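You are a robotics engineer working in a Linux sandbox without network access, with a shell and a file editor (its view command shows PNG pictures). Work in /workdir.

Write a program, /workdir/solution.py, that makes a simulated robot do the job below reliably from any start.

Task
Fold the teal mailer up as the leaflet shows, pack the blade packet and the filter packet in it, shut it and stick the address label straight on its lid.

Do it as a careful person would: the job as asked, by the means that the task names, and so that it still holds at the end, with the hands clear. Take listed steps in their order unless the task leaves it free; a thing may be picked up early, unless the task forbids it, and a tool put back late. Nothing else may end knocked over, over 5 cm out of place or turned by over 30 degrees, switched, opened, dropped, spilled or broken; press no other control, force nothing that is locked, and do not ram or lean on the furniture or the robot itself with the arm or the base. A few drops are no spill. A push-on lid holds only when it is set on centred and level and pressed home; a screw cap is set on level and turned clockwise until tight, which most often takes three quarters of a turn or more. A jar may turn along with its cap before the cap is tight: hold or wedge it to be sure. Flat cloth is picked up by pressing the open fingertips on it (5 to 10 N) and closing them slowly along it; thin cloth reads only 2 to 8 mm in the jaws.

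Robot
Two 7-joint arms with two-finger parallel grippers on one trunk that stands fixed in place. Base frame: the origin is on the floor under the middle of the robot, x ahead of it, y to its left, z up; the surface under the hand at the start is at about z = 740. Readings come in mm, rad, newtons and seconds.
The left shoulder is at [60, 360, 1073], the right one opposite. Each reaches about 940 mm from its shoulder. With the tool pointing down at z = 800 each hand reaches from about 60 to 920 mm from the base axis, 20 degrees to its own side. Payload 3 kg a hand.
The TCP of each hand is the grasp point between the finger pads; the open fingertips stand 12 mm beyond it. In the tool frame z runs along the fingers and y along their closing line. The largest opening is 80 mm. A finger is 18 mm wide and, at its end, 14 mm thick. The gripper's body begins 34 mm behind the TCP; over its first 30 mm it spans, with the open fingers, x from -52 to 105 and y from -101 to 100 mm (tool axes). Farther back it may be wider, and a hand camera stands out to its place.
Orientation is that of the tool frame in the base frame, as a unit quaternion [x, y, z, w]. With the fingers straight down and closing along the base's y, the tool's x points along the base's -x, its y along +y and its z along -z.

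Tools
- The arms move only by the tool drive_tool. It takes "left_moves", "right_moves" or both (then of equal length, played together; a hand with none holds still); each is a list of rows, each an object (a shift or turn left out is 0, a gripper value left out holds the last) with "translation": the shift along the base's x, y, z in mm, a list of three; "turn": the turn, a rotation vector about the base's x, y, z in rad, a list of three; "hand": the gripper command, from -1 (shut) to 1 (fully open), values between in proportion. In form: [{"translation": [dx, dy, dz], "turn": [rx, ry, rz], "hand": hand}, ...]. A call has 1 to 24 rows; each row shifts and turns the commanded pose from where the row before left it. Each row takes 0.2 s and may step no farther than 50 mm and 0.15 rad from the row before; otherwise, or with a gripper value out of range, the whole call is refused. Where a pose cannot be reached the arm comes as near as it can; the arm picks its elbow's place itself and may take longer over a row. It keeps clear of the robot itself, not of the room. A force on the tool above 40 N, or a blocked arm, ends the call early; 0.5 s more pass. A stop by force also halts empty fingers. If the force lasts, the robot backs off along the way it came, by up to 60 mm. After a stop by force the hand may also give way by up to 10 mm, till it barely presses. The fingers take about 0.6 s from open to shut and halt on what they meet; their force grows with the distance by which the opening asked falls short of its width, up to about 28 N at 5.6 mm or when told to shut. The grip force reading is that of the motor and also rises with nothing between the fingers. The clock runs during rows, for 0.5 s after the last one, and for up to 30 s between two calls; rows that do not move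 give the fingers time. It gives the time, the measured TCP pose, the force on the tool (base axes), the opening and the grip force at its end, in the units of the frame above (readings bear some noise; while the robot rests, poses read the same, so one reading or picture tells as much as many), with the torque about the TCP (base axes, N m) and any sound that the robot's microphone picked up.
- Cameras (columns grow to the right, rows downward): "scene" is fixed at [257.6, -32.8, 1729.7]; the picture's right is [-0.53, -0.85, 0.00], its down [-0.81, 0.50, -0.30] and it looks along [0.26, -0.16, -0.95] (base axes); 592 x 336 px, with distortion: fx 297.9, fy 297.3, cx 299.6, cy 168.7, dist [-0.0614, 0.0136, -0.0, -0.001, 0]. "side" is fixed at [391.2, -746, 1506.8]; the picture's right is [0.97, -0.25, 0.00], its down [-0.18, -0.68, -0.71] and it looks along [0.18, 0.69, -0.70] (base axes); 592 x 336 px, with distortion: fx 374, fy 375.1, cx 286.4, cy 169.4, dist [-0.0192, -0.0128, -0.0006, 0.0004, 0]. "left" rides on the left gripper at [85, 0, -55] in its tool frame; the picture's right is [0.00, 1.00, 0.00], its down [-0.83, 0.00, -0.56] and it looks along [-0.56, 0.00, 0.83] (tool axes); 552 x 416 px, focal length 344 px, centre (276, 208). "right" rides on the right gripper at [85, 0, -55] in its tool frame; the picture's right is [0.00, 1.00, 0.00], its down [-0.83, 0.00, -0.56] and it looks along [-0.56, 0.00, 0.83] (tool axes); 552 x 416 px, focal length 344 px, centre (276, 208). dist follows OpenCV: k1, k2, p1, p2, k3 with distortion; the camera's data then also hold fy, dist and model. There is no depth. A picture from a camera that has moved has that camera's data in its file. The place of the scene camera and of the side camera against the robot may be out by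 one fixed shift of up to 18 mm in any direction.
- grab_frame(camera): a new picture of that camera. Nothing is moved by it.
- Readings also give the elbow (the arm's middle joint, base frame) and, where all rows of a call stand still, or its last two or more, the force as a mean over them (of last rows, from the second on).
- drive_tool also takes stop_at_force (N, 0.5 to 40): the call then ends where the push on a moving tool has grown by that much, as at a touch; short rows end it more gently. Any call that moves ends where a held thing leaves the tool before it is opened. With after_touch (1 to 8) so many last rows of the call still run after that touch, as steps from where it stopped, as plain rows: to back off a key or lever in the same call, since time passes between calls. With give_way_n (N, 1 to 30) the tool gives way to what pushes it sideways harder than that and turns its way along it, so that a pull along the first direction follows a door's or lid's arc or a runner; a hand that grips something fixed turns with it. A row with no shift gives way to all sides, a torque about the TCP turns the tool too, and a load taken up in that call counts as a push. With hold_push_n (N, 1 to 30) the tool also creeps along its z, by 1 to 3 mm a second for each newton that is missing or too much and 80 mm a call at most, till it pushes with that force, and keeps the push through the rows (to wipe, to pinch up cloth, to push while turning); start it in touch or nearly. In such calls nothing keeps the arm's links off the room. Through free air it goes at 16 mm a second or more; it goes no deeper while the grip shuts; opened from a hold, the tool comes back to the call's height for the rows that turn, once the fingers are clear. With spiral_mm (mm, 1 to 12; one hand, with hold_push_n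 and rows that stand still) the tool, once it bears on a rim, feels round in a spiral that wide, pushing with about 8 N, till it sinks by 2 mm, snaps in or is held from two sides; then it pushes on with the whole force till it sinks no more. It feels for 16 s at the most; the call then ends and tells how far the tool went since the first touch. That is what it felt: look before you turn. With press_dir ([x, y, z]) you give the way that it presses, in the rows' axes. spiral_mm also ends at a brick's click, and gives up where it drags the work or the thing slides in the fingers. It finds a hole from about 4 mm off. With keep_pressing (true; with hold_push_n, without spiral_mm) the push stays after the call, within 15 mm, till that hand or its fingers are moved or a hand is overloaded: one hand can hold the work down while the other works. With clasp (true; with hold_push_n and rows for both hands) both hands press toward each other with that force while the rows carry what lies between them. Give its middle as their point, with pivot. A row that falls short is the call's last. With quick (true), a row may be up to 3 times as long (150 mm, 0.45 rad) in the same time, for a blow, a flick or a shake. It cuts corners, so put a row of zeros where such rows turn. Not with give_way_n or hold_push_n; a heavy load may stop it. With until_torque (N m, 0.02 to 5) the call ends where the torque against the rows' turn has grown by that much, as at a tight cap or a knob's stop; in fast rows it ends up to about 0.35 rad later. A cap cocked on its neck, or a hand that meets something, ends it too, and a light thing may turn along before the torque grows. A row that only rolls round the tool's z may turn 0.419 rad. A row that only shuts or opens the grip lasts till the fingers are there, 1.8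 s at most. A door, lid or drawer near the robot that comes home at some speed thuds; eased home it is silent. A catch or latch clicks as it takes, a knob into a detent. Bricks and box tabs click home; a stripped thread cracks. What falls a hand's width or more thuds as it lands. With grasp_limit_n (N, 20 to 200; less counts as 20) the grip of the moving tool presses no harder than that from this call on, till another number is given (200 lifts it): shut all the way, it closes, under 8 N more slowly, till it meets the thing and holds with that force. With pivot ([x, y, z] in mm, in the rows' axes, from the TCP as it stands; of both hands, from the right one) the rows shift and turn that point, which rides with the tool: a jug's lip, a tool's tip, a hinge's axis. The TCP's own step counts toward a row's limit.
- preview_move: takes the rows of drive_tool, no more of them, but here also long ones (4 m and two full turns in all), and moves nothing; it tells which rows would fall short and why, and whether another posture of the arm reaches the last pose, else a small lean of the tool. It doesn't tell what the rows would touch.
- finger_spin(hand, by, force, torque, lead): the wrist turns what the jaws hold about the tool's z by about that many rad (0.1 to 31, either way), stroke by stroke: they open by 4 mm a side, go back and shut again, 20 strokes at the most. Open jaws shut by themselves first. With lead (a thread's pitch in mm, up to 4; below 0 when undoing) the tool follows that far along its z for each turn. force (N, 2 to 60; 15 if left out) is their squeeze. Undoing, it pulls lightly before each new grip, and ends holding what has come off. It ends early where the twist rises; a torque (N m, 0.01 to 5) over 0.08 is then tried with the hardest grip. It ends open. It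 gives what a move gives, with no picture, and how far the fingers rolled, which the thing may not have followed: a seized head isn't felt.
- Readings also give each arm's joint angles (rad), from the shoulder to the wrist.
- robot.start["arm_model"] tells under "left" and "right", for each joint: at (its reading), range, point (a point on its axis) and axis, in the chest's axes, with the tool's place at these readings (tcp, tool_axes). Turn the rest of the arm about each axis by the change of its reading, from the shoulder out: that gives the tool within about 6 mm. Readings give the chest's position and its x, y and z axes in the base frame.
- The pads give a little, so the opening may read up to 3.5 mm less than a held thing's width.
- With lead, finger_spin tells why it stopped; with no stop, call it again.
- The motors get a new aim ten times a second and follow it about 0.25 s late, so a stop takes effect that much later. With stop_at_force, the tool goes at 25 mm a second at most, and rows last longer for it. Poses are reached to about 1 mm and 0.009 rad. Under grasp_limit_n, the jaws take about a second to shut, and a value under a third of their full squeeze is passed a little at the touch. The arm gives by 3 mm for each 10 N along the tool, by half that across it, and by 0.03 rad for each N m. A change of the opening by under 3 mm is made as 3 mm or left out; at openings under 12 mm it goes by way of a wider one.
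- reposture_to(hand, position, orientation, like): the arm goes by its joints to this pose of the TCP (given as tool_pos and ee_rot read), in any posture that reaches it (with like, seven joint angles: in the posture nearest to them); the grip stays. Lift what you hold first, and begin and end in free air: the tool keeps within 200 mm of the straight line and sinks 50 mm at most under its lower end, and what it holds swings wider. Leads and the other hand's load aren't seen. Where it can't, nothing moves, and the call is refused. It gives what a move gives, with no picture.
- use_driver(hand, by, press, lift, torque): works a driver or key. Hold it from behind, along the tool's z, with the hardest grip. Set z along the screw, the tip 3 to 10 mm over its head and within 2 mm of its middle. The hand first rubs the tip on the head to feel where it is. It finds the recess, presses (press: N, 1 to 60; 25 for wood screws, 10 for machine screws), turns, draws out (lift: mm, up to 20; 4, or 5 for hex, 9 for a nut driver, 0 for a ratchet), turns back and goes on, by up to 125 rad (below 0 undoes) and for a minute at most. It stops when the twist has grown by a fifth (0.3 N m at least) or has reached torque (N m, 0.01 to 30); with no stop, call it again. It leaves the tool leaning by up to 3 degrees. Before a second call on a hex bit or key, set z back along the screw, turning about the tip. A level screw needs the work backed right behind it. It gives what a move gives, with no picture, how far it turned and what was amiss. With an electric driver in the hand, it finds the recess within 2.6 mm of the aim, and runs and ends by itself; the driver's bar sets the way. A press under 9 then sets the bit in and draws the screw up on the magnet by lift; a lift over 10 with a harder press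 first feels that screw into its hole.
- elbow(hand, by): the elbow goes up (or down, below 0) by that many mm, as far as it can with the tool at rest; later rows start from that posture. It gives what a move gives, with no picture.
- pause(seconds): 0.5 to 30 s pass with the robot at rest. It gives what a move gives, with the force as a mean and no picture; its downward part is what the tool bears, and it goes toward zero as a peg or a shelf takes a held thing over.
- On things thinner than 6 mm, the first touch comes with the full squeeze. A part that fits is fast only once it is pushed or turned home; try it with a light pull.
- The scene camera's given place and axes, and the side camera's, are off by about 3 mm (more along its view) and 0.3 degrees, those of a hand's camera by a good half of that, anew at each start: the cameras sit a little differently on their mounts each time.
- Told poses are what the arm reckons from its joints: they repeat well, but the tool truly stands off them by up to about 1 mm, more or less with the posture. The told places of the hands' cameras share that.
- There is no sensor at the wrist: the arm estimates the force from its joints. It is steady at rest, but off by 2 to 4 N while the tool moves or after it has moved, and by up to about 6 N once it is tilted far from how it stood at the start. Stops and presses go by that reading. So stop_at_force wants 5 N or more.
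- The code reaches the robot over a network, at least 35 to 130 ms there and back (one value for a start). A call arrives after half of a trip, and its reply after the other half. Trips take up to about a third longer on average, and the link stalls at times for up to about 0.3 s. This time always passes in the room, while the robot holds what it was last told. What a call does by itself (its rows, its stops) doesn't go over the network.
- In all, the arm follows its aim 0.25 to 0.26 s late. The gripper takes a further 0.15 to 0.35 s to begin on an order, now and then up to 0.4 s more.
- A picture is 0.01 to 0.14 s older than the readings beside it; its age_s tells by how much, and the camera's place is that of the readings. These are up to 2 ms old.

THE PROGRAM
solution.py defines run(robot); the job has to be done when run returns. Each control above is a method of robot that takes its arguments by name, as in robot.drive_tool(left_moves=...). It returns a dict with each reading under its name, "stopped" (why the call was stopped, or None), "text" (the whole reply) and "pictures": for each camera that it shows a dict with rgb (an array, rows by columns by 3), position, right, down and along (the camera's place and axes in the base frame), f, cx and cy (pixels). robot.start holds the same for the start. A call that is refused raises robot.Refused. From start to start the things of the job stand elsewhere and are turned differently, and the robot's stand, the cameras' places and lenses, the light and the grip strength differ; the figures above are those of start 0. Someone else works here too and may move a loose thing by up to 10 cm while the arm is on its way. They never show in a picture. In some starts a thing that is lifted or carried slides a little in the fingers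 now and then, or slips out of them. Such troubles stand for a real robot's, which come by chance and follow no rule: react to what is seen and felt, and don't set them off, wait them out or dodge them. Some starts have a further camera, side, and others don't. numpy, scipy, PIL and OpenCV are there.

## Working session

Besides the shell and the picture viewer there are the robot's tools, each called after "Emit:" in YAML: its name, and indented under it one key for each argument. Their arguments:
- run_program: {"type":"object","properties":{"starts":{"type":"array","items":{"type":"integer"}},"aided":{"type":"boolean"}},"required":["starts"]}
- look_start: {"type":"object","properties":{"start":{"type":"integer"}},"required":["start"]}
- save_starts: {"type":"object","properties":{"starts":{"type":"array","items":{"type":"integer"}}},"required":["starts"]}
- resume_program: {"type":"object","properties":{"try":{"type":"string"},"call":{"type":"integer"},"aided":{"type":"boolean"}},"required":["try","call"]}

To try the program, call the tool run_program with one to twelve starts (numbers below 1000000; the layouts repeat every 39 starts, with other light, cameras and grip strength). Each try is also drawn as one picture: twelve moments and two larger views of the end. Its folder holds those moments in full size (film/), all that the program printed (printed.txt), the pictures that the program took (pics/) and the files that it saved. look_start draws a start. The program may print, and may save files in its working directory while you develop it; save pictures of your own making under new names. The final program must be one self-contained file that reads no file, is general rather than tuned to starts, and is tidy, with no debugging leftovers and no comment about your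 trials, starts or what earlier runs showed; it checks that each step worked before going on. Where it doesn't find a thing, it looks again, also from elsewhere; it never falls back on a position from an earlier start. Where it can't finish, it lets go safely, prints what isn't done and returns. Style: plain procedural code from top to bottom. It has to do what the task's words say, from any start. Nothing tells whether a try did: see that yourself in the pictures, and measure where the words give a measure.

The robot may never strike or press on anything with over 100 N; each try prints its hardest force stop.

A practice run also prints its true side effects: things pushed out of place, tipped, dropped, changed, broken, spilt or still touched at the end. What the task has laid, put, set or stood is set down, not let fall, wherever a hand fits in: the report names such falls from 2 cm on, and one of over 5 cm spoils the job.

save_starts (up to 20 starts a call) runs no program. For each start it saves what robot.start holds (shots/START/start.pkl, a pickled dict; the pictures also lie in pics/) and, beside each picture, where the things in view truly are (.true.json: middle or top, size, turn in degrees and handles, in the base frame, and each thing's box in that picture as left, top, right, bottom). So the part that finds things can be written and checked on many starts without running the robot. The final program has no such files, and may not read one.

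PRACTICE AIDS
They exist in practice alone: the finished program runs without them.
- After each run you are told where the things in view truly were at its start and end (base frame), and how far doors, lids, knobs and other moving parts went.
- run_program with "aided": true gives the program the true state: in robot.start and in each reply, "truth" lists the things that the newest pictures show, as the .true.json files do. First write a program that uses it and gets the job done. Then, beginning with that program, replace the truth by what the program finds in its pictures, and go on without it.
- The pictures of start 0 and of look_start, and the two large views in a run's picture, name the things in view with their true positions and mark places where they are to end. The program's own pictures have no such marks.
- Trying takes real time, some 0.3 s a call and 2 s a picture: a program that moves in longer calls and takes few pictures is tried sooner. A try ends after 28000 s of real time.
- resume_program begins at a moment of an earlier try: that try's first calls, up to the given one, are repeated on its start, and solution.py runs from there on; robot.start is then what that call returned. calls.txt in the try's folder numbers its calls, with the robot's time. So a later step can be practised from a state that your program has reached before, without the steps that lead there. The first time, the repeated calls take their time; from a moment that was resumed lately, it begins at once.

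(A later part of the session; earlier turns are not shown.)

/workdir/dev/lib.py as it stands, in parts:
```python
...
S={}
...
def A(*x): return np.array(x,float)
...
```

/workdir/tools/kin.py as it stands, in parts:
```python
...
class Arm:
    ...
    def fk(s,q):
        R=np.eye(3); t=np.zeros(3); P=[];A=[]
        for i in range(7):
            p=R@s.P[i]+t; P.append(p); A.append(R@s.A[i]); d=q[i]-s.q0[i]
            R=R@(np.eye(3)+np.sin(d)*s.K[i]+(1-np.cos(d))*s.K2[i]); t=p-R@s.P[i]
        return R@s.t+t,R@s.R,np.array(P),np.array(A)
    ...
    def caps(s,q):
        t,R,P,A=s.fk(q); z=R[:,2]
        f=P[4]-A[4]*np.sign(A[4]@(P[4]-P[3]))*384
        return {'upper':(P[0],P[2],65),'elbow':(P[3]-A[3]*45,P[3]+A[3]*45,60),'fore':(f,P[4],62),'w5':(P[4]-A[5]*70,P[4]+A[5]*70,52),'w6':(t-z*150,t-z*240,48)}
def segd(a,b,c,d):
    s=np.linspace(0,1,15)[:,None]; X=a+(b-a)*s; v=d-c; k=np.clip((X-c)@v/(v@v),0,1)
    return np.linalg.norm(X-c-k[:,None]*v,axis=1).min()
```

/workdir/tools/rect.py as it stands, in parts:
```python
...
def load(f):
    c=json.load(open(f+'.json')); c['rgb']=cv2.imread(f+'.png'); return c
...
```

```bash
cd /workdir; cut -c1-270 runs/027_start31/printed.txt | head -70
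```

```text
6.5 .down | l tip[-149.3, 74.4, 0.4] F[-1.8, -2.0, 3.9] g0.0 | r tip[149.6, 74.3, 0.5] F[-1.4, -1.0, 4.4] g0.0 | box[0, 0, 1] y-90.0 t0 | 
7.5 .in | l tip[-145.2, 70.7, 0.4] F[-5.3, 3.4, 5.2] g0.0 | r tip[145.4, 70.7, 0.4] F[1.7, 2.3, 4.8] g0.0 | box[0, 0, 1] y-90.0 t0 | 
11.5 pushed | l tip[-143.1, 66.9, 0.2] F[-1.1, 0.0, 3.1] g0.0 | r tip[144.7, 68.6, 0.3] F[9.3, 3.5, 5.2] g0.0 | box[1, -1, 1] y-90.0 t0 | 
31.0 held | l tip[-30.3, -136.2, 90.5] F[-1.0, -0.7, 1.5] g0.0 | r tip[10.8, 27.9, 8.8] F[7.4, -9.1, 24.1] g79.9 | box[0, 0, 1] y-90.0 t0 | 
36.8 fw 60 | l tip[-30.8, -88.0, 36.5] F[-1.3, -4.4, -1.3] g0.0 | r tip[10.3, 29.7, 10.7] F[5.6, -6.1, 23.1] g79.9 | box[-1, 2, 7] y-90.0 t6 | bw=6 fw=41
40.0 fw 137 | l tip[-29.7, -23.0, 36.1] F[0.2, -1.6, 3.7] g0.0 | r tip[10.2, 29.8, 8.6] F[4.9, -2.2, 24.1] g79.9 | box[-1, 2, 1] y-90.0 t0 | fw=133
59.5 fw 75 | l tip[-30.4, -75.9, 44.1] F[-0.4, 1.4, 2.5] g0.0 | r tip[10.0, 30.1, 8.6] F[4.5, -1.3, 23.7] g79.9 | box[-1, 2, 1] y-90.0 t0 | fw=79
  SHORT right [  0.2  -0.5 -11.1] 0.007 []
61.0 up | l tip[-70.2, -115.7, 164.4] F[0.1, -1.2, 1.4] g0.0 | r tip[11.0, 27.4, 117.7] F[3.7, 0.8, -4.9] g79.9 | box[-1, 2, 2] y-90.0 t0 | fw=79
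75.5 pinched | r tip[-50.6, -60.0, 30.4] F[-0.5, 0.5, -0.5] g2.6 | box[0, -6, 1] y-90.0 t0 | fw=90
78.0 lifted | r tip[-49.9, -60.2, 209.7] F[-0.5, 2.4, -2.3] g2.6 | box[0, -16, 151] y-90.0 t34 | fw=56
87.1 turned | r tip[-50.6, -59.0, 210.3] F[1.4, 0.3, -0.3] g2.6 | box[0, -14, 151] y90.0 t35 | fw=56
90.5 set | r tip[-50.2, -59.2, 30.3] F[1.3, -2.1, 0.0] g2.6 | box[1, -5, 2] y90.0 t0 | fw=90 row=3 rwt=6
93.5 free | r tip[-50.4, -59.0, 109.9] F[-1.0, -0.9, -2.6] g39.6 | box[0, -5, 4] y90.0 t1 | fw=79 rwt=3
109.0 held | l tip[30.7, 292.2, 91.5] F[0.8, -0.0, 1.6] g0.0 | r tip[-11.9, 147.2, 8.6] F[-7.7, 8.7, 24.3] g79.7 | box[1, 0, 4] y90.0 t1 | fw=79
114.9 tf 60 | l tip[30.2, 246.6, 31.9] F[0.9, 3.8, -3.4] g0.0 | r tip[-11.2, 145.7, 8.9] F[-5.6, 4.5, 24.9] g79.7 | box[1, -1, 4] y90.0 t2 | fw=79 tf=57
  SHORT left [-2.4  0.3  3.3] 0.004 []
119.2 tf 176 | l tip[29.6, 178.1, 14.8] F[0.0, 0.5, 5.6] g0.0 | r tip[-11.1, 145.6, 8.9] F[-5.4, 4.0, 24.6] g79.7 | box[1, -2, 4] y90.0 t2 | fw=79 tf=170
139.1 tf 96 | l tip[30.3, 219.9, 43.2] F[0.6, -1.2, 1.1] g0.0 | r tip[-11.2, 145.3, 8.7] F[-5.2, 3.6, 24.8] g79.7 | box[1, -2, 4] y90.0 t2 | fw=79 tf=102
141.3 up | l tip[70.4, 259.3, 162.4] F[-0.0, -0.6, 0.9] g0.0 | r tip[-13.7, 147.2, 117.7] F[-1.7, -1.3, -2.1] g79.7 | box[0, 0, 4] y90.0 t1 | fw=79 tf=102
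  SHORT left [-3.6  2.3  0.6] 0.004 []
159.2 .pinched | r tip[-18.6, 210.8, 24.2] F[-0.8, 0.5, -1.9] g2.6 | box[0, 0, 4] y90.0 t1 | riw=3 rwt=3 tf=104
  SHORT left [-3.8  2.2  1.4] 0.009 []
161.2 lift | l tip[156.2, 182.1, 61.4] F[1.2, -2.0, -0.4] g0.0 | r tip[-18.3, 211.0, 69.1] F[0.5, -1.2, -3.5] g2.6 | box[1, 3, 12] y90.0 t9 | tf=94
167.6 down | l tip[108.0, 182.8, 10.7] F[1.5, 0.2, -1.4] g0.0 | r tip[-17.9, 206.9, 21.5] F[1.6, 2.8, 13.4] g2.6 | box[-1, -1, 3] y90.0 t1 | rlw=38 tf=114
169.8 100 | l tip[74.5, 168.5, 40.3] F[2.4, -0.7, 0.6] g0.0 | r tip[-17.8, 205.9, 21.4] F[1.6, -1.2, 12.9] g2.6 | box[-4, -3, 2] y89.0 t0 | rlw=104 tf=113
  SHORT left [-3.1  2.8  1.3] 0.007 []
172.1 156 | l tip[42.1, 168.8, 22.3] F[2.1, -1.2, 2.0] g0.0 | r tip[-17.8, 206.0, 21.4] F[1.4, -1.2, 13.5] g2.6 | box[-4, -2, 2] y89.0 t0 | rlw=157 tf=113
  SHORT left [-3.1  3.5  1.1] 0.007 []
  SHORT left [-2.9  3.4  1.1] 0.008 []
188.5 up | l tip[131.8, 169.4, 139.6] F[-0.4, 0.0, 0.1] g0.0 | r tip[-17.8, 205.9, 21.4] F[0.3, -1.0, 14.1] g2.6 | box[-3, -3, 2] y89.0 t0 | rlw=93 tf=113
  SHORT left [-4.   2.9  2.2] 0.005 []
  SHORT left [-4.3  2.4  1.2] 0.006 []
  SHORT left [-4.4  2.6  1.5] 0.005 []
208.1 .pinched | l tip[15.6, 213.6, 25.7] F[1.8, 0.2, 1.6] g2.6 | box[0, 3, 2] y89.0 t0 | rlw=93 tf=104
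  SHORT left [-3.8  2.8  1.9] 0.005 []
210.1 lift | l tip[16.2, 213.8, 71.1] F[-0.6, 0.2, 0.5] g2.6 | r tip[-159.0, 180.5, 57.8] F[1.6, -0.5, 0.0] g0.0 | box[1, 7, 11] y89.0 t10 | rlw=93 tf=94
  SHORT left [-3.9  2.   2.6] 0.006 []
216.5 down | l tip[15.8, 209.3, 23.9] F[1.9, 0.1, 13.5] g2.6 | r tip[-111.0, 181.0, 7.7] F[-0.5, -1.3, -1.9] g0.0 | box[-1, 3, 2] y89.0 t0 | llw=34 rlw=93 tf=113
218.8 100 | l tip[16.1, 208.8, 23.8] F[1.9, -0.7, 12.4] g2.6 | r tip[-77.1, 166.6, 37.2] F[-1.2, 2.2, -3.0] g0.0 | box[1, 2, 2] y90.0 t0 | llw=101 rlw=93 tf=113
221.0 156 | l tip[16.1, 208.8, 23.8] F[2.4, -0.5, 12.7] g2.6 | r tip[-45.3, 166.7, 19.5] F[-1.7, 0.5, 0.4] g0.0 | box[1, 2, 2] y90.0 t0 | llw=159 rlw=93 tf=113
237.5 up | l tip[16.0, 208.8, 23.7] F[4.4, 0.7, 13.0] g2.6 | r tip[-135.2, 167.5, 137.2] F[1.2, 0.7, -3.7] g0.0 | box[1, 2, 2] y90.0 t0 | llw=96 rlw=93 tf=113
245.7 .pinched | l tip[15.0, 217.2, 24.6] F[0.3, -0.2, 0.6] g2.6 | box[-1, 1, 2] y89.0 t0 | llw=96 rlw=93 tf=90
259.5 held | l tip[15.4, 216.8, 25.2] F[1.0, -1.4, 0.9] g2.6 | r tip[-25.2, -31.7, 3.6] F[-3.6, 8.3, 24.1] g70.1 | box[0, 0, 1] y90.0 t0 | fw=78 llw=96 rlw=93 tf=89
  SHORT left [  0.5  54.  -74.1] 0.335 ['left hand out of reach, approached as far as the arm can: row 3 (row 3: the arm would meet the other arm; short by 4.0 mm and 0.017 rad)']
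260.7 lift | l tip[15.5, 208.9, 62.1] F[-0.7, -2.4, -1.9] g2.6 | r tip[-25.0, -32.3, 3.8] F[-3.4, 6.0, 22.5] g70.1 | box[0, 0, 2] y90.0 t1 | bw=9 fw=78 llw=96 lid=5 rlw=93 tf=83
  STOP stopped in row 9 (left hand): the force on the tool passed its limit a
262.9 low | l tip[14.4, 236.7, 24.3] F[-0.5, -7.9, 1.0] g2.6 | r tip[-21.9, -29.7, 3.9] F[-1.0, 6.7, 1.6] g70.3 | box[1, 15, 2] y90.0 t0 | fw=67 llw=96 rlw=93 tf=77
266.7 tent | l tip[15.9, 194.7, 24.4] F[1.4, 4.3, 2.2] g2.6 | r tip[-22.2, -31.1, 4.1] F[0.5, -2.8, 0.4] g70.3 | box[-2, -21, 2] y89.0 t0 | fw=67 llw=96 rlw=93 tf=92
  SHORT left [  1.   41.4 -18.5] 0.225 ['left hand out of reach, approached as far as the arm can: row 6 (row 6: the arm would meet the other arm; short by 6.0 mm and 0.017 rad)']
268.5 over | l tip[15.9, 167.3, 45.1] F[-0.1, 4.0, 0.7] g2.6 | r tip[-22.1, -31.3, 4.0] F[0.7, -2.3, 3.6] g70.3 | box[-1, -50, 2] y89.0 t0 | bw=5 fw=67 llw=96 lid=4 rlw=93 tf=75
  SHORT left [  0.8   3.  -44.2] 0.211 ['left hand out of reach, approached as far as the arm can: row 1 (row 1: the arm would meet the other arm; short by 8.0 mm and 0.052 rad)']
284.9 back | l tip[15.7, 167.1, 45.1] F[-1.6, 2.1, 1.3] g2.6 | r tip[-22.2, -31.1, 4.0] F[0.5, -1.0, 4.4] g70.3 | box[-1, -50, 2] y89.0 t0 | bw=5 fw=67 llw=96 lid=4 rlw=93 tf=75
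  SHORT left [  0.9   2.6 -43.8] 0.211 []
  SHORT left [ -29.1    9.1 -117.8] 0.211 ['left hand out of reach, approached as far as the arm can: row 1 (row 1: the arm would meet the other arm; short by 40.0 mm and 0.0 rad)']
289.1 free | l tip[15.9, 166.3, 45.1] F[-0.5, -0.1, 1.1] g39.6 | r tip[-22.2, -30.6, 112.3] F[0.5, -1.3, 0.0] g70.3 | box[-1, -50, 2] y89.0 t0 | fw=67 llw=96 rlw=93 tf=83
  SHORT left [ -29.3    8.8 -118.4] 0.217 []
300.1 .pinched | r tip[-56.0, -56.8, 38.3] F[0.4, -0.4, 2.1] g2.9 | box[0, -1, 2] y89.0 t0 | fw=87
305.1 carried | r tip[-56.7, -56.5, 38.2] F[0.6, 0.9, 2.2] g2.9 | box[0, -1, 1] y90.0 t0 | fw=87
306.5 held | l tip[453.4, 194.5, 209.7] F[-0.8, -0.4, 0.5] g39.6 | r tip[-56.6, -57.7, 38.5] F[-0.5, 2.6, 8.5] g2.9 | box[0, -1, 2] y90.0 t0 | fw=86
  STOP stopped in row 14 (left hand): the force on the tool passed its limit 
314.0 .ear0 | l tip[114.1, 56.8, 37.2] F[-0.4, 0.2, -0.1] g0.0 | box[-5, -6, 2] y90.0 t0 | fw=88 rlw=93
  SHORT left [ 9.5 -7.4 -0.2] 0.356 ['left hand out of reach, approached as far as the arm can: row 1 (row 1: the arm would meet the other arm; short by 3.0 mm and 0.087 rad)']
320.2 ear | l tip[73.1, 30.9, 40.2] F[1.4, -0.3, 0.2] g0.0 | box[-5, -6, 2] y90.0 t0 | fw=88 rlw=93
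  SHORT left [ 8.9 -7.3 -0.8] 0.356 []
  SHORT left [ 9.  -7.3 -0.7] 0.354 []
  SHORT left [ 9.2 -6.5 -0.7] 0.356 []
330.5 .ear up | l tip[98.1, 22.6, 110.6] F[-0.2, -2.1, -0.5] g24.0 | box[-5, -6, 2] y90.0 t0 | fw=88
  SHORT left [ 9.2 -7.6 -0.7] 0.348 []
  SHORT left [ 9.  -7.4 -0.3] 0.351 []
```

View /workdir/runs/027_start31/film.png

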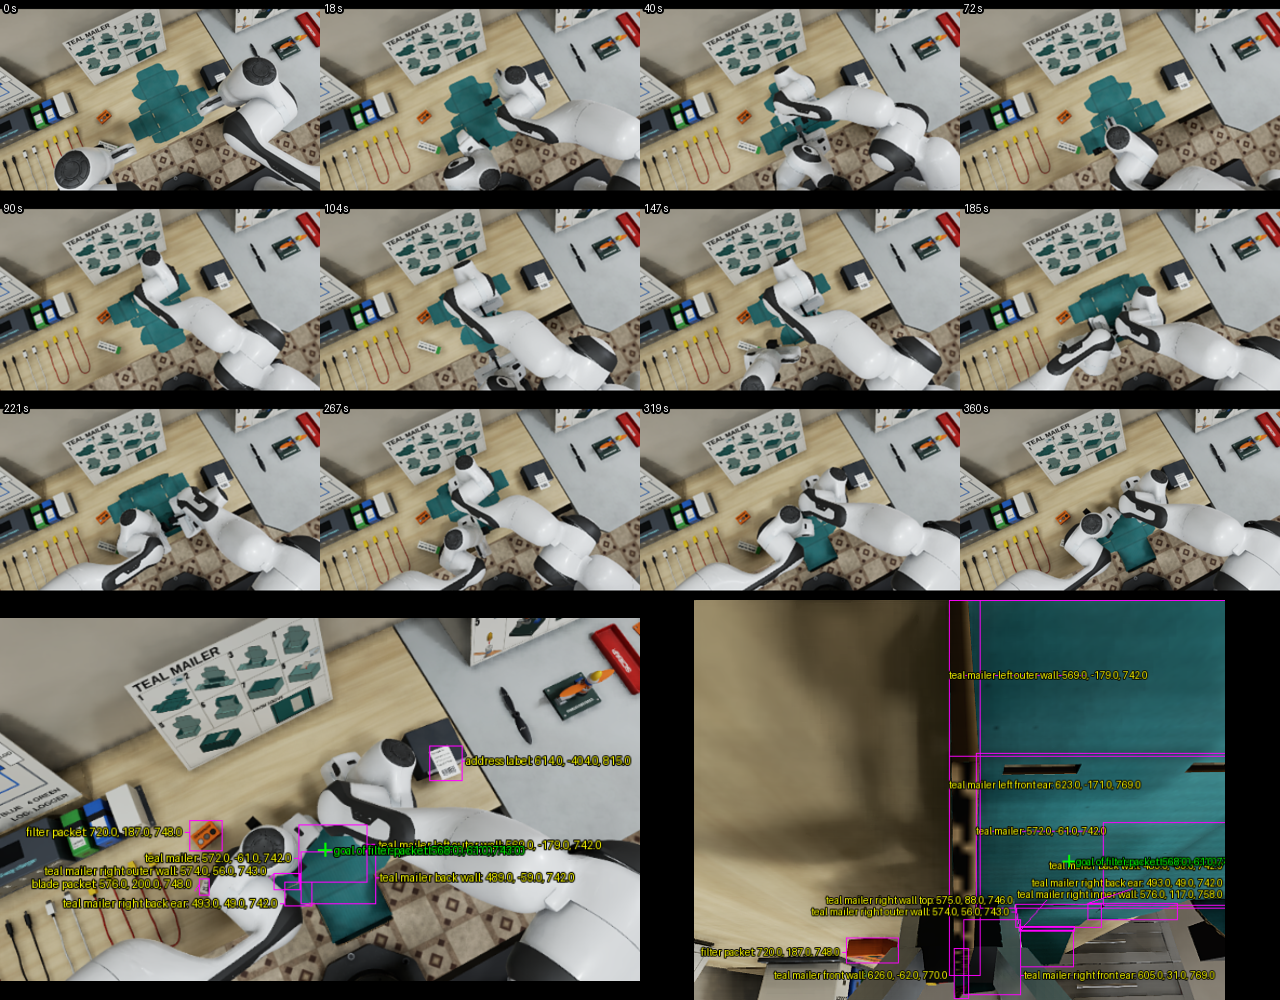

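```bash
cd /workdir; cat tools/kin.py; python - <<'E'
import sys,json,pickle,glob; sys.path.insert(0,'tools')
from kin import *
st=pickle.load(open('shots/31/start.pkl','rb')); arm={h:Arm(st['arm_model'][h]) for h in('left','right')}
for l in open('runs/027_start31/log.jsonl'):
    d=json.loads(l)
    C={h:arm[h].caps(np.array(d[h+'_joint angles'])) for h in arm}
    D=sorted((round(segd(A[0],A[1],B[0],B[1])-A[2]-B[2]),a,b) for a,A in C['left'].items() for b,B in C['right'].items())
    if D[0][0]<60: print(d['tag'],d['n'],D[:3],d['left_elbow'],d['right_elbow'],d['left_joint angles'],d['right_joint angles'])
E
grep -il "meet the other" runs/*/printed.txt; grep -n "26[0-9]\.\|24[0-9]\.\|23[0-9]\." runs/027_start31/calls.txt | cut -c1-150
```

```text
import numpy as np
from scipy.spatial.transform import Rotation as Rot
def skew(a): return np.array([[0,-a[2],a[1]],[a[2],0,-a[0]],[-a[1],a[0],0]])
class Arm:
    def __init__(s,m,chest=(0,0,1073)):
        s.q0=np.array(m['at']); s.lim=np.array(m['range']); s.P=np.array(m['point'])+chest; s.A=np.array(m['axis']); s.A/=np.linalg.norm(s.A,axis=1)[:,None]
        s.t=np.array(m['tcp'])+chest; s.R=Rot.from_matrix(np.array(m['tool_axes']).T).as_matrix(); s.K=[skew(a) for a in s.A]; s.K2=[k@k for k in s.K]
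    def fk(s,q):
        R=np.eye(3); t=np.zeros(3); P=[];A=[]
        for i in range(7):
            p=R@s.P[i]+t; P.append(p); A.append(R@s.A[i]); d=q[i]-s.q0[i]
            R=R@(np.eye(3)+np.sin(d)*s.K[i]+(1-np.cos(d))*s.K2[i]); t=p-R@s.P[i]
        return R@s.t+t,R@s.R,np.array(P),np.array(A)
    def ik(s,p,Rt,q,it=25):
        q=q.copy(); mid=s.lim.mean(1); rng=(s.lim[:,1]-s.lim[:,0])/2
        for k in range(it):
            t,R,P,A=s.fk(q); e=np.r_[(p-t)/300,Rot.from_matrix(Rt@R.T).as_rotvec()]
            if k>2 and np.abs(e).max()<3e-4: break
            J=np.r_[np.cross(A,t-P).T/300,A.T]; Ji=J.T@np.linalg.inv(J@J.T+2e-3*np.eye(6))
            x=(q-mid)/rng; g=-0.25*x**7; g[2]-=0.02*q[2]
            dq=Ji@e+((np.eye(7)-Ji@J)@g if k<it-6 else 0); q=np.clip(q+dq*min(1,0.4/np.abs(dq).max()),s.lim[:,0],s.lim[:,1])
        t,R,P,A=s.fk(q)
        return q,np.linalg.norm(p-t)+200*Rot.from_matrix(Rt@R.T).magnitude()
    def margin(s,q): return np.minimum(q-s.lim[:,0],s.lim[:,1]-q)
    def caps(s,q):
        t,R,P,A=s.fk(q); z=R[:,2]
        f=P[4]-A[4]*np.sign(A[4]@(P[4]-P[3]))*384
        return {'upper':(P[0],P[2],65),'elbow':(P[3]-A[3]*45,P[3]+A[3]*45,60),'fore':(f,P[4],62),'w5':(P[4]-A[5]*70,P[4]+A[5]*70,52),'w6':(t-z*150,t-z*240,48)}
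def segd(a,b,c,d):
    s=np.linspace(0,1,15)[:,None]; X=a+(b-a)*s; v=d-c; k=np.clip((X-c)@v/(v@v),0,1)
    return np.linalg.norm(X-c-k[:,None]*v,axis=1).min()
held 36 [(27, 'w5', 'elbow'), (29, 'w5', 'fore'), (63, 'fore', 'elbow')] [150.0, 202.8, 1344.9] [313.0, -173.0, 1159.9] [1.157, 0.337, -0.236, 2.361, -1.637, 0.532, -0.672] [0.754, 1.072, -0.471, 1.318, 0.637, 1.614, 0.105]
tf 60 38 [(33, 'w5', 'fore'), (65, 'fore', 'elbow'), (70, 'fore', 'fore')] [186.1, 161.1, 1298.9] [314.1, -173.1, 1159.0] [1.094, 0.557, -0.253, 2.194, -1.778, 0.464, -0.543] [0.752, 1.073, -0.471, 1.314, 0.637, 1.613, 0.106]
tf 176 39 [(5, 'w5', 'fore'), (54, 'fore', 'fore'), (79, 'fore', 'elbow')] [221.0, 151.9, 1266.1] [314.1, -174.0, 1158.9] [0.997, 0.689, -0.269, 2.014, -1.805, 0.389, -0.586] [0.752, 1.073, -0.471, 1.314, 0.637, 1.613, 0.106]
tf 96 41 [(13, 'w5', 'fore'), (63, 'fore', 'fore'), (71, 'fore', 'elbow')] [193.0, 165.0, 1299.1] [313.9, -173.9, 1159.0] [1.07, 0.56, -0.278, 2.154, -1.759, 0.429, -0.602] [0.752, 1.073, -0.471, 1.312, 0.637, 1.611, 0.106]
156 54 [(37, 'w5', 'w5'), (82, 'fore', 'w5'), (91, 'w5', 'fore')] [356.1, 377.0, 1209.9] [261.7, -223.0, 1289.9] [-0.279, 0.969, 0.902, 2.101, 0.857, 0.086, 0.974] [0.672, 0.595, -0.227, 2.082, 0.841, 0.871, -1.716]
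lift 87 [(46, 'w6', 'w5'), (71, 'w6', 'fore'), (120, 'fore', 'w5')] [336.9, 359.9, 1246.8] [347.0, -220.9, 1144.2] [-0.227, 0.829, 0.859, 2.087, -0.468, 0.436, -0.703] [0.501, 1.101, -0.194, 1.161, 0.248, 0.976, -2.871]
tent 89 [(54, 'w6', 'w5'), (85, 'w6', 'fore'), (125, 'fore', 'w5')] [345.9, 340.0, 1229.9] [347.0, -221.0, 1144.9] [-0.119, 0.867, 0.714, 2.07, -0.6, 0.264, -0.648] [0.501, 1.098, -0.187, 1.162, 0.243, 0.977, -2.868]
over 90 [(47, 'w6', 'w5'), (78, 'w6', 'fore'), (117, 'w5', 'w5')] [333.1, 321.0, 1247.9] [347.0, -221.0, 1144.9] [-0.033, 0.789, 0.614, 2.065, -0.667, 0.161, -0.588] [0.501, 1.098, -0.187, 1.161, 0.241, 0.977, -2.868]
back 92 [(47, 'w6', 'w5'), (77, 'w6', 'fore'), (116, 'w5', 'w5')] [333.1, 321.0, 1247.9] [347.0, -221.0, 1144.9] [-0.031, 0.787, 0.613, 2.065, -0.667, 0.161, -0.588] [0.501, 1.098, -0.187, 1.162, 0.241, 0.977, -2.868]
ear 108 [(7, 'w6', 'w5'), (58, 'w6', 'fore'), (83, 'fore', 'w5')] [367.0, 378.9, 1183.9] [290.9, -253.2, 1277.0] [-0.3, 1.091, 1.07, 1.826, -1.04, 1.162, -2.34] [0.48, 0.642, -0.145, 1.95, 0.909, 0.641, -1.963]
runs/008_start31/printed.txt
runs/027_start31/printed.txt
73:73 233.6 s pause
74:74 236.1 s drive_tool
75:75 237.5 s drive_tool
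76:76 239.5 s drive_tool
77:77 240.5 s drive_tool
78:78 240.6 s grab_frame
79:79 242.0 s drive_tool
80:80 243.7 s drive_tool
81:81 245.7 s drive_tool
87:87 260.7 s drive_tool
88:88 262.9 s drive_tool
89:89 266.7 s drive_tool
90:90 268.5 s drive_tool
```

```bash
cd /workdir; cat >> tools/kin.py <<'E'
def spheres(s,q):
    t,R,P,A=s.fk(q); S=[]
    o=P[5]+A[5]*((P[4]-P[5])@A[5]); z5=A[4]; y5=-A[5]; x5=np.cross(y5,z5)
    for c,r in(((0,30,0),50),((0,82,0),50),((0,0,-220),55),((0,52,-180),42),((0,80,-140),32),((0,85,-110),32),((0,90,-80),32),((0,95,-50),32),((0,-9,0),50)): S.append(('l5',o+c[0]*x5+c[1]*y5+c[2]*z5,r))
    z=R[:,2]
    for d in(245,210,175,140): S.append(('l6' if d>200 else 'l7',t-z*d,45))
    S.append(('l6',(o+t-z*210)/2,45))
    e=P[3]+A[3]*((P[2]-P[3])@A[3])
    for d in(-60,-20,20,60): S.append(('el',e+A[3]*d,55))
    for d in(290,325): S.append(('l4',o-z5*d,56))
    for d in np.linspace(0,250,6): S.append(('up',P[1]+A[2]*d,60))
    return S
def apart(a,qa,b,qb):
    Sa,Sb=spheres(a,qa),spheres(b,qb); Pa,Pb=np.array([x[1] for x in Sa]),np.array([x[1] for x in Sb])
    D=np.linalg.norm(Pa[:,None]-Pb[None],axis=2)-np.array([x[2] for x in Sa])[:,None]-np.array([x[2] for x in Sb]); i,j=np.unravel_index(D.argmin(),D.shape)
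    return round(D[i,j]),Sa[i][0]+'.%d/'%i+Sb[j][0]+'.%d'%j
E
python - <<'E'
import sys,json,pickle,glob; sys.path.insert(0,'tools')
from kin import *
st=pickle.load(open('shots/31/start.pkl','rb')); arm={h:Arm(st['arm_model'][h]) for h in('left','right')}
print(st['arm_model']['right'])
for f in sorted(glob.glob('runs/*/log.jsonl')):
  for l in open(f):
    d=json.loads(l)
    if 'left_joint angles' not in d: continue
    D=apart(arm['left'],np.array(d['left_joint angles']),arm['right'],np.array(d['right_joint angles']))
    if D[0]<65: print(f[5:8],d['tag'],d['n'],D)
E
grep -B2 -A2 "meet the other" runs/008*/printed.txt | cut -c1-250
```

```text
{'at': [0.09739, -0.25901, 0.12322, 2.36248, 0.037, 1.0362, 0.19775], 'range': [[-2.86234, 2.86234], [-1.72788, 1.72788], [-2.86234, 2.86234], [0.10472, 3.03687], [-2.86234, 2.86234], [-0.57596, 3.12414], [-3.64774, 2.07694]], 'point': [[60.0, -360.0, 0.0], [60.0, -360.0, 0.0], [-20.5, -367.9, 305.5], [57.2, -350.1, 326.4], [421.8, -273.9, 201.8], [421.8, -273.9, 201.8], [508.2, -256.6, 94.9]], 'axis': [[0.0, 0.0, 1.0], [-0.0973, 0.9953, 0.0], [-0.2549, -0.0249, 0.9667], [-0.2147, 0.9762, -0.0315], [0.8438, 0.1692, -0.5092], [-0.1964, 0.9805, 0.0003], [0.0002, 0.0004, -1.0]], 'slides': [False, False, False, False, False, False, False], 'tcp': [508.2, -256.5, -5.1], 'tool_axes': [[-1.0, 0.0001, -0.0002], [0.0001, 1.0, 0.0004], [0.0002, 0.0004, -1.0]]}
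014 th120 1 (62, 'l5.1/l5.2')
014 th120 4 (61, 'l5.1/l5.2')
014 th140 6 (61, 'l5.1/l5.2')
014 th155 8 (63, 'l5.1/l5.2')
014 th165 10 (64, 'l5.1/l5.2')
016 th30 15 (61, 'l6.9/l5.2')
016 rel 16 (64, 'l6.9/l5.2')
016 th22 35 (37, 'l4.18/l7.12')
016 th30 36 (36, 'l4.18/l7.12')
016 th40 37 (36, 'l4.18/l7.12')
016 rel 38 (50, 'l4.18/l7.12')
020 pinched 4 (5, 'l5.2/l7.11')
020 moved 5 (-13, 'l5.2/l7.11')
022 ear 9 (9, 'l5.5/l7.12')
022 .ear up 10 (51, 'l5.4/l7.11')
022 raised 17 (20, 'l5.4/l7.11')
022 over 18 (-1, 'l5.4/l7.12')
022 down 19 (10, 'l5.6/l7.12')
022 shut 20 (10, 'l5.6/l7.12')
022 off 22 (3, 'l5.4/l7.11')
023  0 (-1, 'l5.4/l7.12')
023 82 20 26 1 (-1, 'l5.5/l7.12')
023 82 19 16 2 (0, 'l5.5/l7.12')
023 83 19 0 3 (1, 'l5.5/l7.12')
023 85 19 0 4 (0, 'l5.5/l7.12')
023 85 22 0 5 (1, 'l5.5/l7.12')
023 85 25 0 6 (1, 'l5.5/l7.12')
023 85 28 0 7 (2, 'l5.5/l7.12')
023 85 24 0 8 (1, 'l5.5/l7.12')
023 84 24 24 9 (1, 'l5.5/l7.12')
023  10 (-5, 'l5.4/l6.10')
024  0 (10, 'l5.6/l7.12')
024 82 20 26 1 (13, 'l5.6/l7.12')
024 82 19 16 2 (14, 'l5.6/l7.12')
024 83 19 0 3 (13, 'l5.6/l7.12')
024 85 19 0 4 (13, 'l5.6/l7.12')
024 85 22 0 5 (13, 'l5.6/l7.12')
024 85 25 0 6 (15, 'l5.6/l7.12')
024 85 28 0 7 (16, 'l5.6/l7.12')
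024 85 24 0 8 (14, 'l5.6/l7.12')
024 84 24 24 9 (13, 'l5.6/l7.12')
024  10 (3, 'l5.4/l7.11')
025 82 20 26 1 (13, 'l5.6/l7.12')
025 82 19 16 2 (14, 'l5.6/l7.12')
025 84 20 0 3 (13, 'l5.6/l7.12')
025 press 15 4 (13, 'l5.6/l7.12')
025 press 28 5 (13, 'l5.6/l7.12')
025 g 12 6 (14, 'l5.6/l7.12')
025 g 7 7 (16, 'l5.6/l7.12')
025 g 14 8 (15, 'l5.6/l7.12')
025 g 0 9 (15, 'l5.6/l7.12')
025 87 21 0 10 (16, 'l5.6/l7.12')
025 83 21 0 11 (17, 'l5.6/l7.12')
025 85 21 0 12 (13, 'l5.6/l7.12')
025 85 21 0 13 (17, 'l5.6/l7.12')
025 84 24 24 14 (13, 'l5.6/l7.12')
025  15 (1, 'l5.4/l7.11')
026 open 2 (16, 'l5.6/l7.12')
026 pull 3 (13, 'l5.7/l7.12')
026 pull 4 (13, 'l5.7/l7.12')
026 pull 5 (12, 'l5.7/l7.12')
026 pull 6 (11, 'l5.7/l7.12')
026 pull 7 (10, 'l5.7/l7.12')
026 pull 8 (9, 'l5.7/l7.12')
026 back 9 (18, 'l5.6/l7.12')
027 held 36 (59, 'l6.9/el.17')
027 100 53 (42, 'l5.3/l7.12')
027 156 54 (18, 'l5.3/l7.12')
027 156 72 (49, 'l4.18/l7.12')
027 ear 108 (-32, 'l4.18/l7.12')
027 .ear up 112 (-18, 'l4.19/l7.12')
027 .ear up 117 (60, 'l4.19/l7.12')
027 raised 123 (11, 'l4.19/l7.12')
027 over 124 (24, 'l4.19/l7.12')
027 down 125 (54, 'l4.18/l7.12')
027 abort 126 (52, 'l4.18/l7.12')
wing left hand would fall short: row 15, 16, 17, 18, 19, 20, 21, 22, 23, 24 (row 15: the arm would meet the other arm; short by 9.0 mm and 0.0 rad; no clear posture reaches the last pose from here) ['stopped', 'text', 'left hand would fall short', 'p
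  STOP stopped in row 9 (left hand): the force on the tool passed its limit at 46 N (the readings are from after the stop) (hand on the other arm); the commanded pose is now the measured one
wing | l tip[-135.5, 6.1, 197.2] F[-2.0, 0.4, -0.3] g10.1 | r tip[57.0, 6.4, 197.8] F[-0.8, 1.2, -1.0] g0.0 | box[122, 45, 1] y-90.0 t0 | 
block left hand would fall short: row 16, 17, 18, 19, 20, 21, 22, 23, 24 (row 16: the arm would meet the other arm; short by 10.0 mm and 0.0 rad; no clear posture reaches the last pose from here) 
  SHORT left [-88.2   0.5  -0.4] 0.018 ['stops so far: 1, the hardest at 46 N']
block | l tip[-58.0, 0.7, 199.6] F[-16.0, 0.2, 0.6] g0.0 | r tip[44.9, 0.8, 199.3] F[12.3, 0.8, -0.5] g0.0 | box[122, 45, 1] y-90.0 t0 | 
--
  SHORT right [-14.3  -5.9  -0.9] 0.069 ['stops so far: 1, the hardest at 46 N']
  SHORT right [-14.5  -6.1  -1. ] 0.069 ['stops so far: 1, the hardest at 46 N']
wing25 left hand would fall short: row 23, 24 (row 23: the arm would meet the other arm; short by 7.0 mm and 0.0 rad; no clear posture reaches the last pose from here; it does with the tool turned by [-0.262, 0.0, 0.017] rad about the base axes) 
  STOP stopped in row 14 (left hand): the force on the tool passed its limit at 46 N (the readings are from after the stop) (hand on the other arm); the commanded pose is now the measured one
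wing25 | l tip[-74.9, 0.8, 199.8] F[0.2, -1.6, 0.5] g0.0 | r tip[42.8, 1.7, 200.5] F[-0.7, 0.0, -1.3] g0.0 | box[122, 45, 1] y-90.0 t0 | 
```

```bash
cd /workdir; sed -i 's/z5=A\[4\]; y5=-A\[5\]/z5=A[4]; y5=A[5]/' tools/kin.py; python - <<'E'
import sys,json,pickle,glob; sys.path.insert(0,'tools')
from kin import *
st=pickle.load(open('shots/31/start.pkl','rb')); arm={h:Arm(st['arm_model'][h]) for h in('left','right')}
print(st['arm_model']['left']['axis'])
for f in sorted(glob.glob('runs/*/log.jsonl')):
  out=[]
  for l in open(f):
    d=json.loads(l)
    if 'left_joint angles' not in d: continue
    D=apart(arm['left'],np.array(d['left_joint angles']),arm['right'],np.array(d['right_joint angles']))
    if D[0]<70: out.append((D,d['tag']))
  if out: print(f[5:8],sorted(out)[:3] if '027' not in f else out)
E
```

```text
[[0.0, 0.0, -1.0], [0.3004, 0.9538, 0.0], [0.1876, -0.0591, -0.9805], [0.3967, 0.9177, 0.0206], [-0.7822, 0.3262, 0.5309], [0.3848, 0.923, -0.0001], [-0.0004, 0.0003, 1.0]]
009 [((47, 'l6.9/l5.4'), 'th10'), ((51, 'l6.9/l5.3'), 'th120'), ((51, 'l6.9/l5.4'), 'th5')]
010 [((50, 'l6.9/l5.4'), 'th10'), ((51, 'l6.9/l5.3'), 'th120'), ((52, 'l6.9/l5.4'), 'th5')]
012 [((33, 'l6.9/l5.4'), 'th20'), ((39, 'l6.9/l5.4'), 'th10'), ((42, 'l6.9/l5.4'), 'th5')]
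015 [((19, 'l6.9/l5.4'), 'th10'), ((30, 'l6.9/l5.4'), 'th10'), ((30, 'l6.9/l5.4'), 'th5')]
016 [((5, 'l6.9/l5.5'), 'th22'), ((5, 'l6.9/l5.5'), 'th30'), ((5, 'l6.9/l5.5'), 'th40')]
018 [((53, 'l4.19/l5.1'), '   want yaw -77'), ((60, 'l4.19/l5.1'), '   want yaw -82')]
020 [((-61, 'l5.3/l6.10'), 'moved'), ((-60, 'l5.4/l6.10'), 'pinched')]
022 [((61, 'l7.12/l7.11'), 'over'), ((63, 'l5.2/l7.12'), 'off'), ((65, 'l7.12/l7.12'), 'down')]
023 [((55, 'l5.2/l7.12'), ''), ((61, 'l7.12/l7.11'), ''), ((61, 'l7.12/l7.11'), '82 20 26')]
024 [((63, 'l5.2/l7.12'), ''), ((64, 'l7.12/l7.12'), '82 20 26'), ((65, 'l7.12/l7.12'), '')]
025 [((55, 'l6.9/l6.10'), '85 21 0'), ((63, 'l5.2/l7.12'), ''), ((64, 'l7.12/l7.12'), '82 20 26')]
027 [((38, 'l5.1/l5.4'), 'fw 137'), ((18, 'l5.1/el.17'), 'held'), ((33, 'l5.1/l5.2'), 'tf 60'), ((10, 'l5.1/l5.3'), 'tf 176'), ((13, 'l5.1/l5.3'), 'tf 96'), ((48, 'l5.7/l5.3'), 'up'), ((65, 'l5.2/l7.12'), '100'), ((53, 'l5.2/l7.12'), '156'), ((49, 'l4.18/l7.12'), '156'), ((56, 'l6.9/l5.5'), 'held'), ((22, 'l6.10/l5.6'), 'lift'), ((39, 'l6.9/l5.6'), 'tent'), ((34, 'l6.10/l5.6'), 'over'), ((34, 'l6.10/l5.6'), 'back'), ((-32, 'l4.18/l7.12'), 'ear'), ((-18, 'l4.19/l7.12'), '.ear up'), ((60, 'l4.19/l7.12'), '.ear up'), ((11, 'l4.19/l7.12'), 'raised'), ((24, 'l4.19/l7.12'), 'over'), ((54, 'l4.18/l7.12'), 'down'), ((52, 'l4.18/l7.12'), 'abort')]
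```

```bash
cd /workdir; ls runs/027_start31/film runs/027_start31/pics; python - <<'E'
import cv2,glob
fs=sorted(glob.glob('/workdir/runs/027_start31/film/*.png')); print(fs)
im=[cv2.resize(cv2.imread(f),None,fx=1.5,fy=1.5) for f in (fs[9],fs[10])]
import numpy as np
cv2.imwrite('/workdir/out/v.png',np.hstack(im))
E
```

```text
runs/027_start31/film:
00_0s.png
01_18s.png
02_40s.png
03_72s.png
04_90s.png
05_104s.png
06_147s.png
07_185s.png
08_221s.png
09_267s.png
10_319s.png
11_360s.png

runs/027_start31/pics:
000_left.json
000_left.png
000_right.json
000_right.png
000_scene.json
000_scene.png
000_side.json
000_side.png
042_scene.json
042_scene.png
060_side.json
060_side.png
081_side.json
081_side.png
103_side.json
103_side.png
124_side.json
124_side.png
['/workdir/runs/027_start31/film/00_0s.png', '/workdir/runs/027_start31/film/01_18s.png', '/workdir/runs/027_start31/film/02_40s.png', '/workdir/runs/027_start31/film/03_72s.png', '/workdir/runs/027_start31/film/04_90s.png', '/workdir/runs/027_start31/film/05_104s.png', '/workdir/runs/027_start31/film/06_147s.png', '/workdir/runs/027_start31/film/07_185s.png', '/workdir/runs/027_start31/film/08_221s.png', '/workdir/runs/027_start31/film/09_267s.png', '/workdir/runs/027_start31/film/10_319s.png', '/workdir/runs/027_start31/film/11_360s.png']
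```

View /workdir/out/v.png

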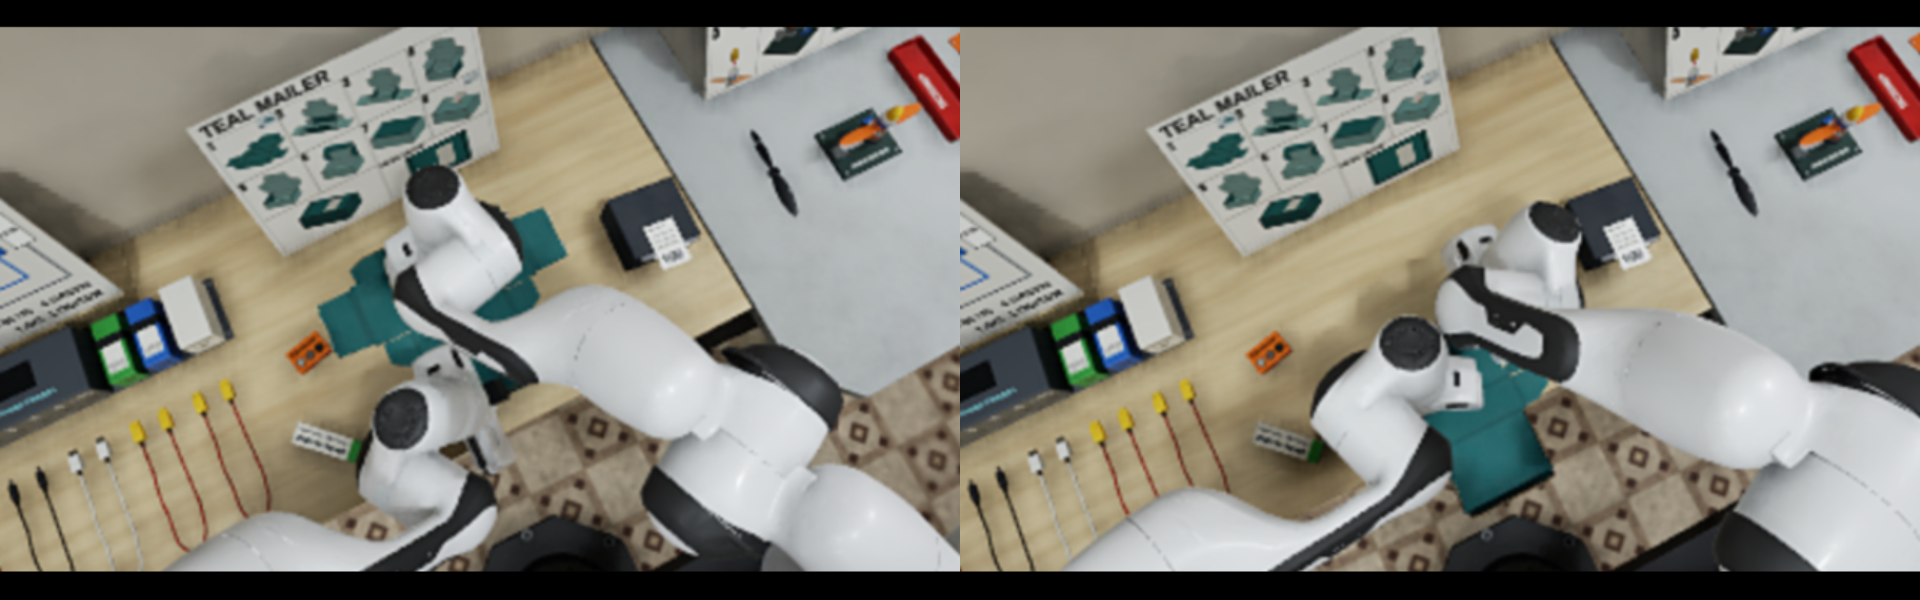

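```bash
cd /workdir; sed -i 's/z5=A\[4\]; y5=A\[5\]/m=s.A[0][2]; z5=m*A[4]; y5=m*A[5]/; s/P\[1\]+A\[2\]\*d/P[1]+m*A[2]*d/' tools/kin.py; python - <<'E'
import sys,json,pickle,glob; sys.path.insert(0,'tools')
from kin import *
st=pickle.load(open('shots/31/start.pkl','rb')); arm={h:Arm(st['arm_model'][h]) for h in('left','right')}
for f in sorted(glob.glob('runs/*/log.jsonl')):
  out=[]
  for l in open(f):
    d=json.loads(l)
    if 'left_joint angles' not in d: continue
    D=apart(arm['left'],np.array(d['left_joint angles']),arm['right'],np.array(d['right_joint angles']))
    if D[0]<70: out.append((D,d['tag']))
  if out: print(f[5:8],sorted(out)[:3] if '027' not in f else out)
E
```

```text
009 [((47, 'l6.9/l5.4'), 'th10'), ((51, 'l6.9/l5.3'), 'th120'), ((51, 'l6.9/l5.4'), 'th5')]
010 [((50, 'l6.9/l5.4'), 'th10'), ((51, 'l6.9/l5.3'), 'th120'), ((52, 'l6.9/l5.4'), 'th5')]
012 [((33, 'l6.9/l5.4'), 'th20'), ((39, 'l6.9/l5.4'), 'th10'), ((42, 'l6.9/l5.4'), 'th5')]
014 [((61, 'l5.1/l5.2'), 'th120'), ((61, 'l5.1/l5.3'), 'th140'), ((61, 'l5.1/l5.3'), 'th155')]
015 [((19, 'l6.9/l5.4'), 'th10'), ((30, 'l6.9/l5.4'), 'th10'), ((30, 'l6.9/l5.4'), 'th5')]
016 [((5, 'l6.9/l5.5'), 'th22'), ((5, 'l6.9/l5.5'), 'th30'), ((5, 'l6.9/l5.5'), 'th40')]
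019 [((69, 'l5.4/el.17'), 'fw 137')]
020 [((56, 'l5.8/l6.9'), 'pinched'), ((60, 'l5.8/l6.9'), 'moved')]
021 [((68, 'l5.4/el.17'), 'in'), ((69, 'l5.4/el.17'), 'in'), ((69, 'l5.4/el.17'), 'in')]
022 [((22, 'l5.1/l6.9'), 'over'), ((24, 'l5.1/l6.10'), 'down'), ((24, 'l5.1/l6.10'), 'shut')]
023 [((22, 'l5.1/l6.9'), ''), ((22, 'l5.1/l6.9'), '82 20 26'), ((23, 'l5.1/l6.9'), '82 19 16')]
024 [((24, 'l5.1/l6.10'), ''), ((24, 'l5.1/l6.10'), '85 22 0'), ((25, 'l5.1/l6.10'), '82 20 26')]
025 [((21, 'l5.1/l7.11'), '85 21 0'), ((24, 'l5.1/l6.10'), 'press 28'), ((24, 'l5.1/l7.11'), '84 24 24')]
026 [((14, 'l5.1/l7.11'), 'pull'), ((16, 'l5.1/l7.11'), 'pull'), ((17, 'l5.1/l7.11'), 'pull')]
027 [((59, 'l6.9/el.17'), 'held'), ((60, 'l5.8/l5.4'), 'tf 176'), ((66, 'l5.8/l5.3'), 'tf 96'), ((55, 'l5.1/l5.1'), '100'), ((23, 'l5.1/l5.1'), '156'), ((56, 'l6.9/l5.5'), 'held'), ((22, 'l6.10/l5.6'), 'lift'), ((39, 'l6.9/l5.6'), 'tent'), ((34, 'l6.10/l5.6'), 'over'), ((34, 'l6.10/l5.6'), 'back'), ((2, 'l6.9/l5.1'), 'ear'), ((58, 'l7.11/l5.1'), 'over'), ((60, 'l6.10/l5.1'), 'down'), ((58, 'l6.10/l5.1'), 'abort')]
```

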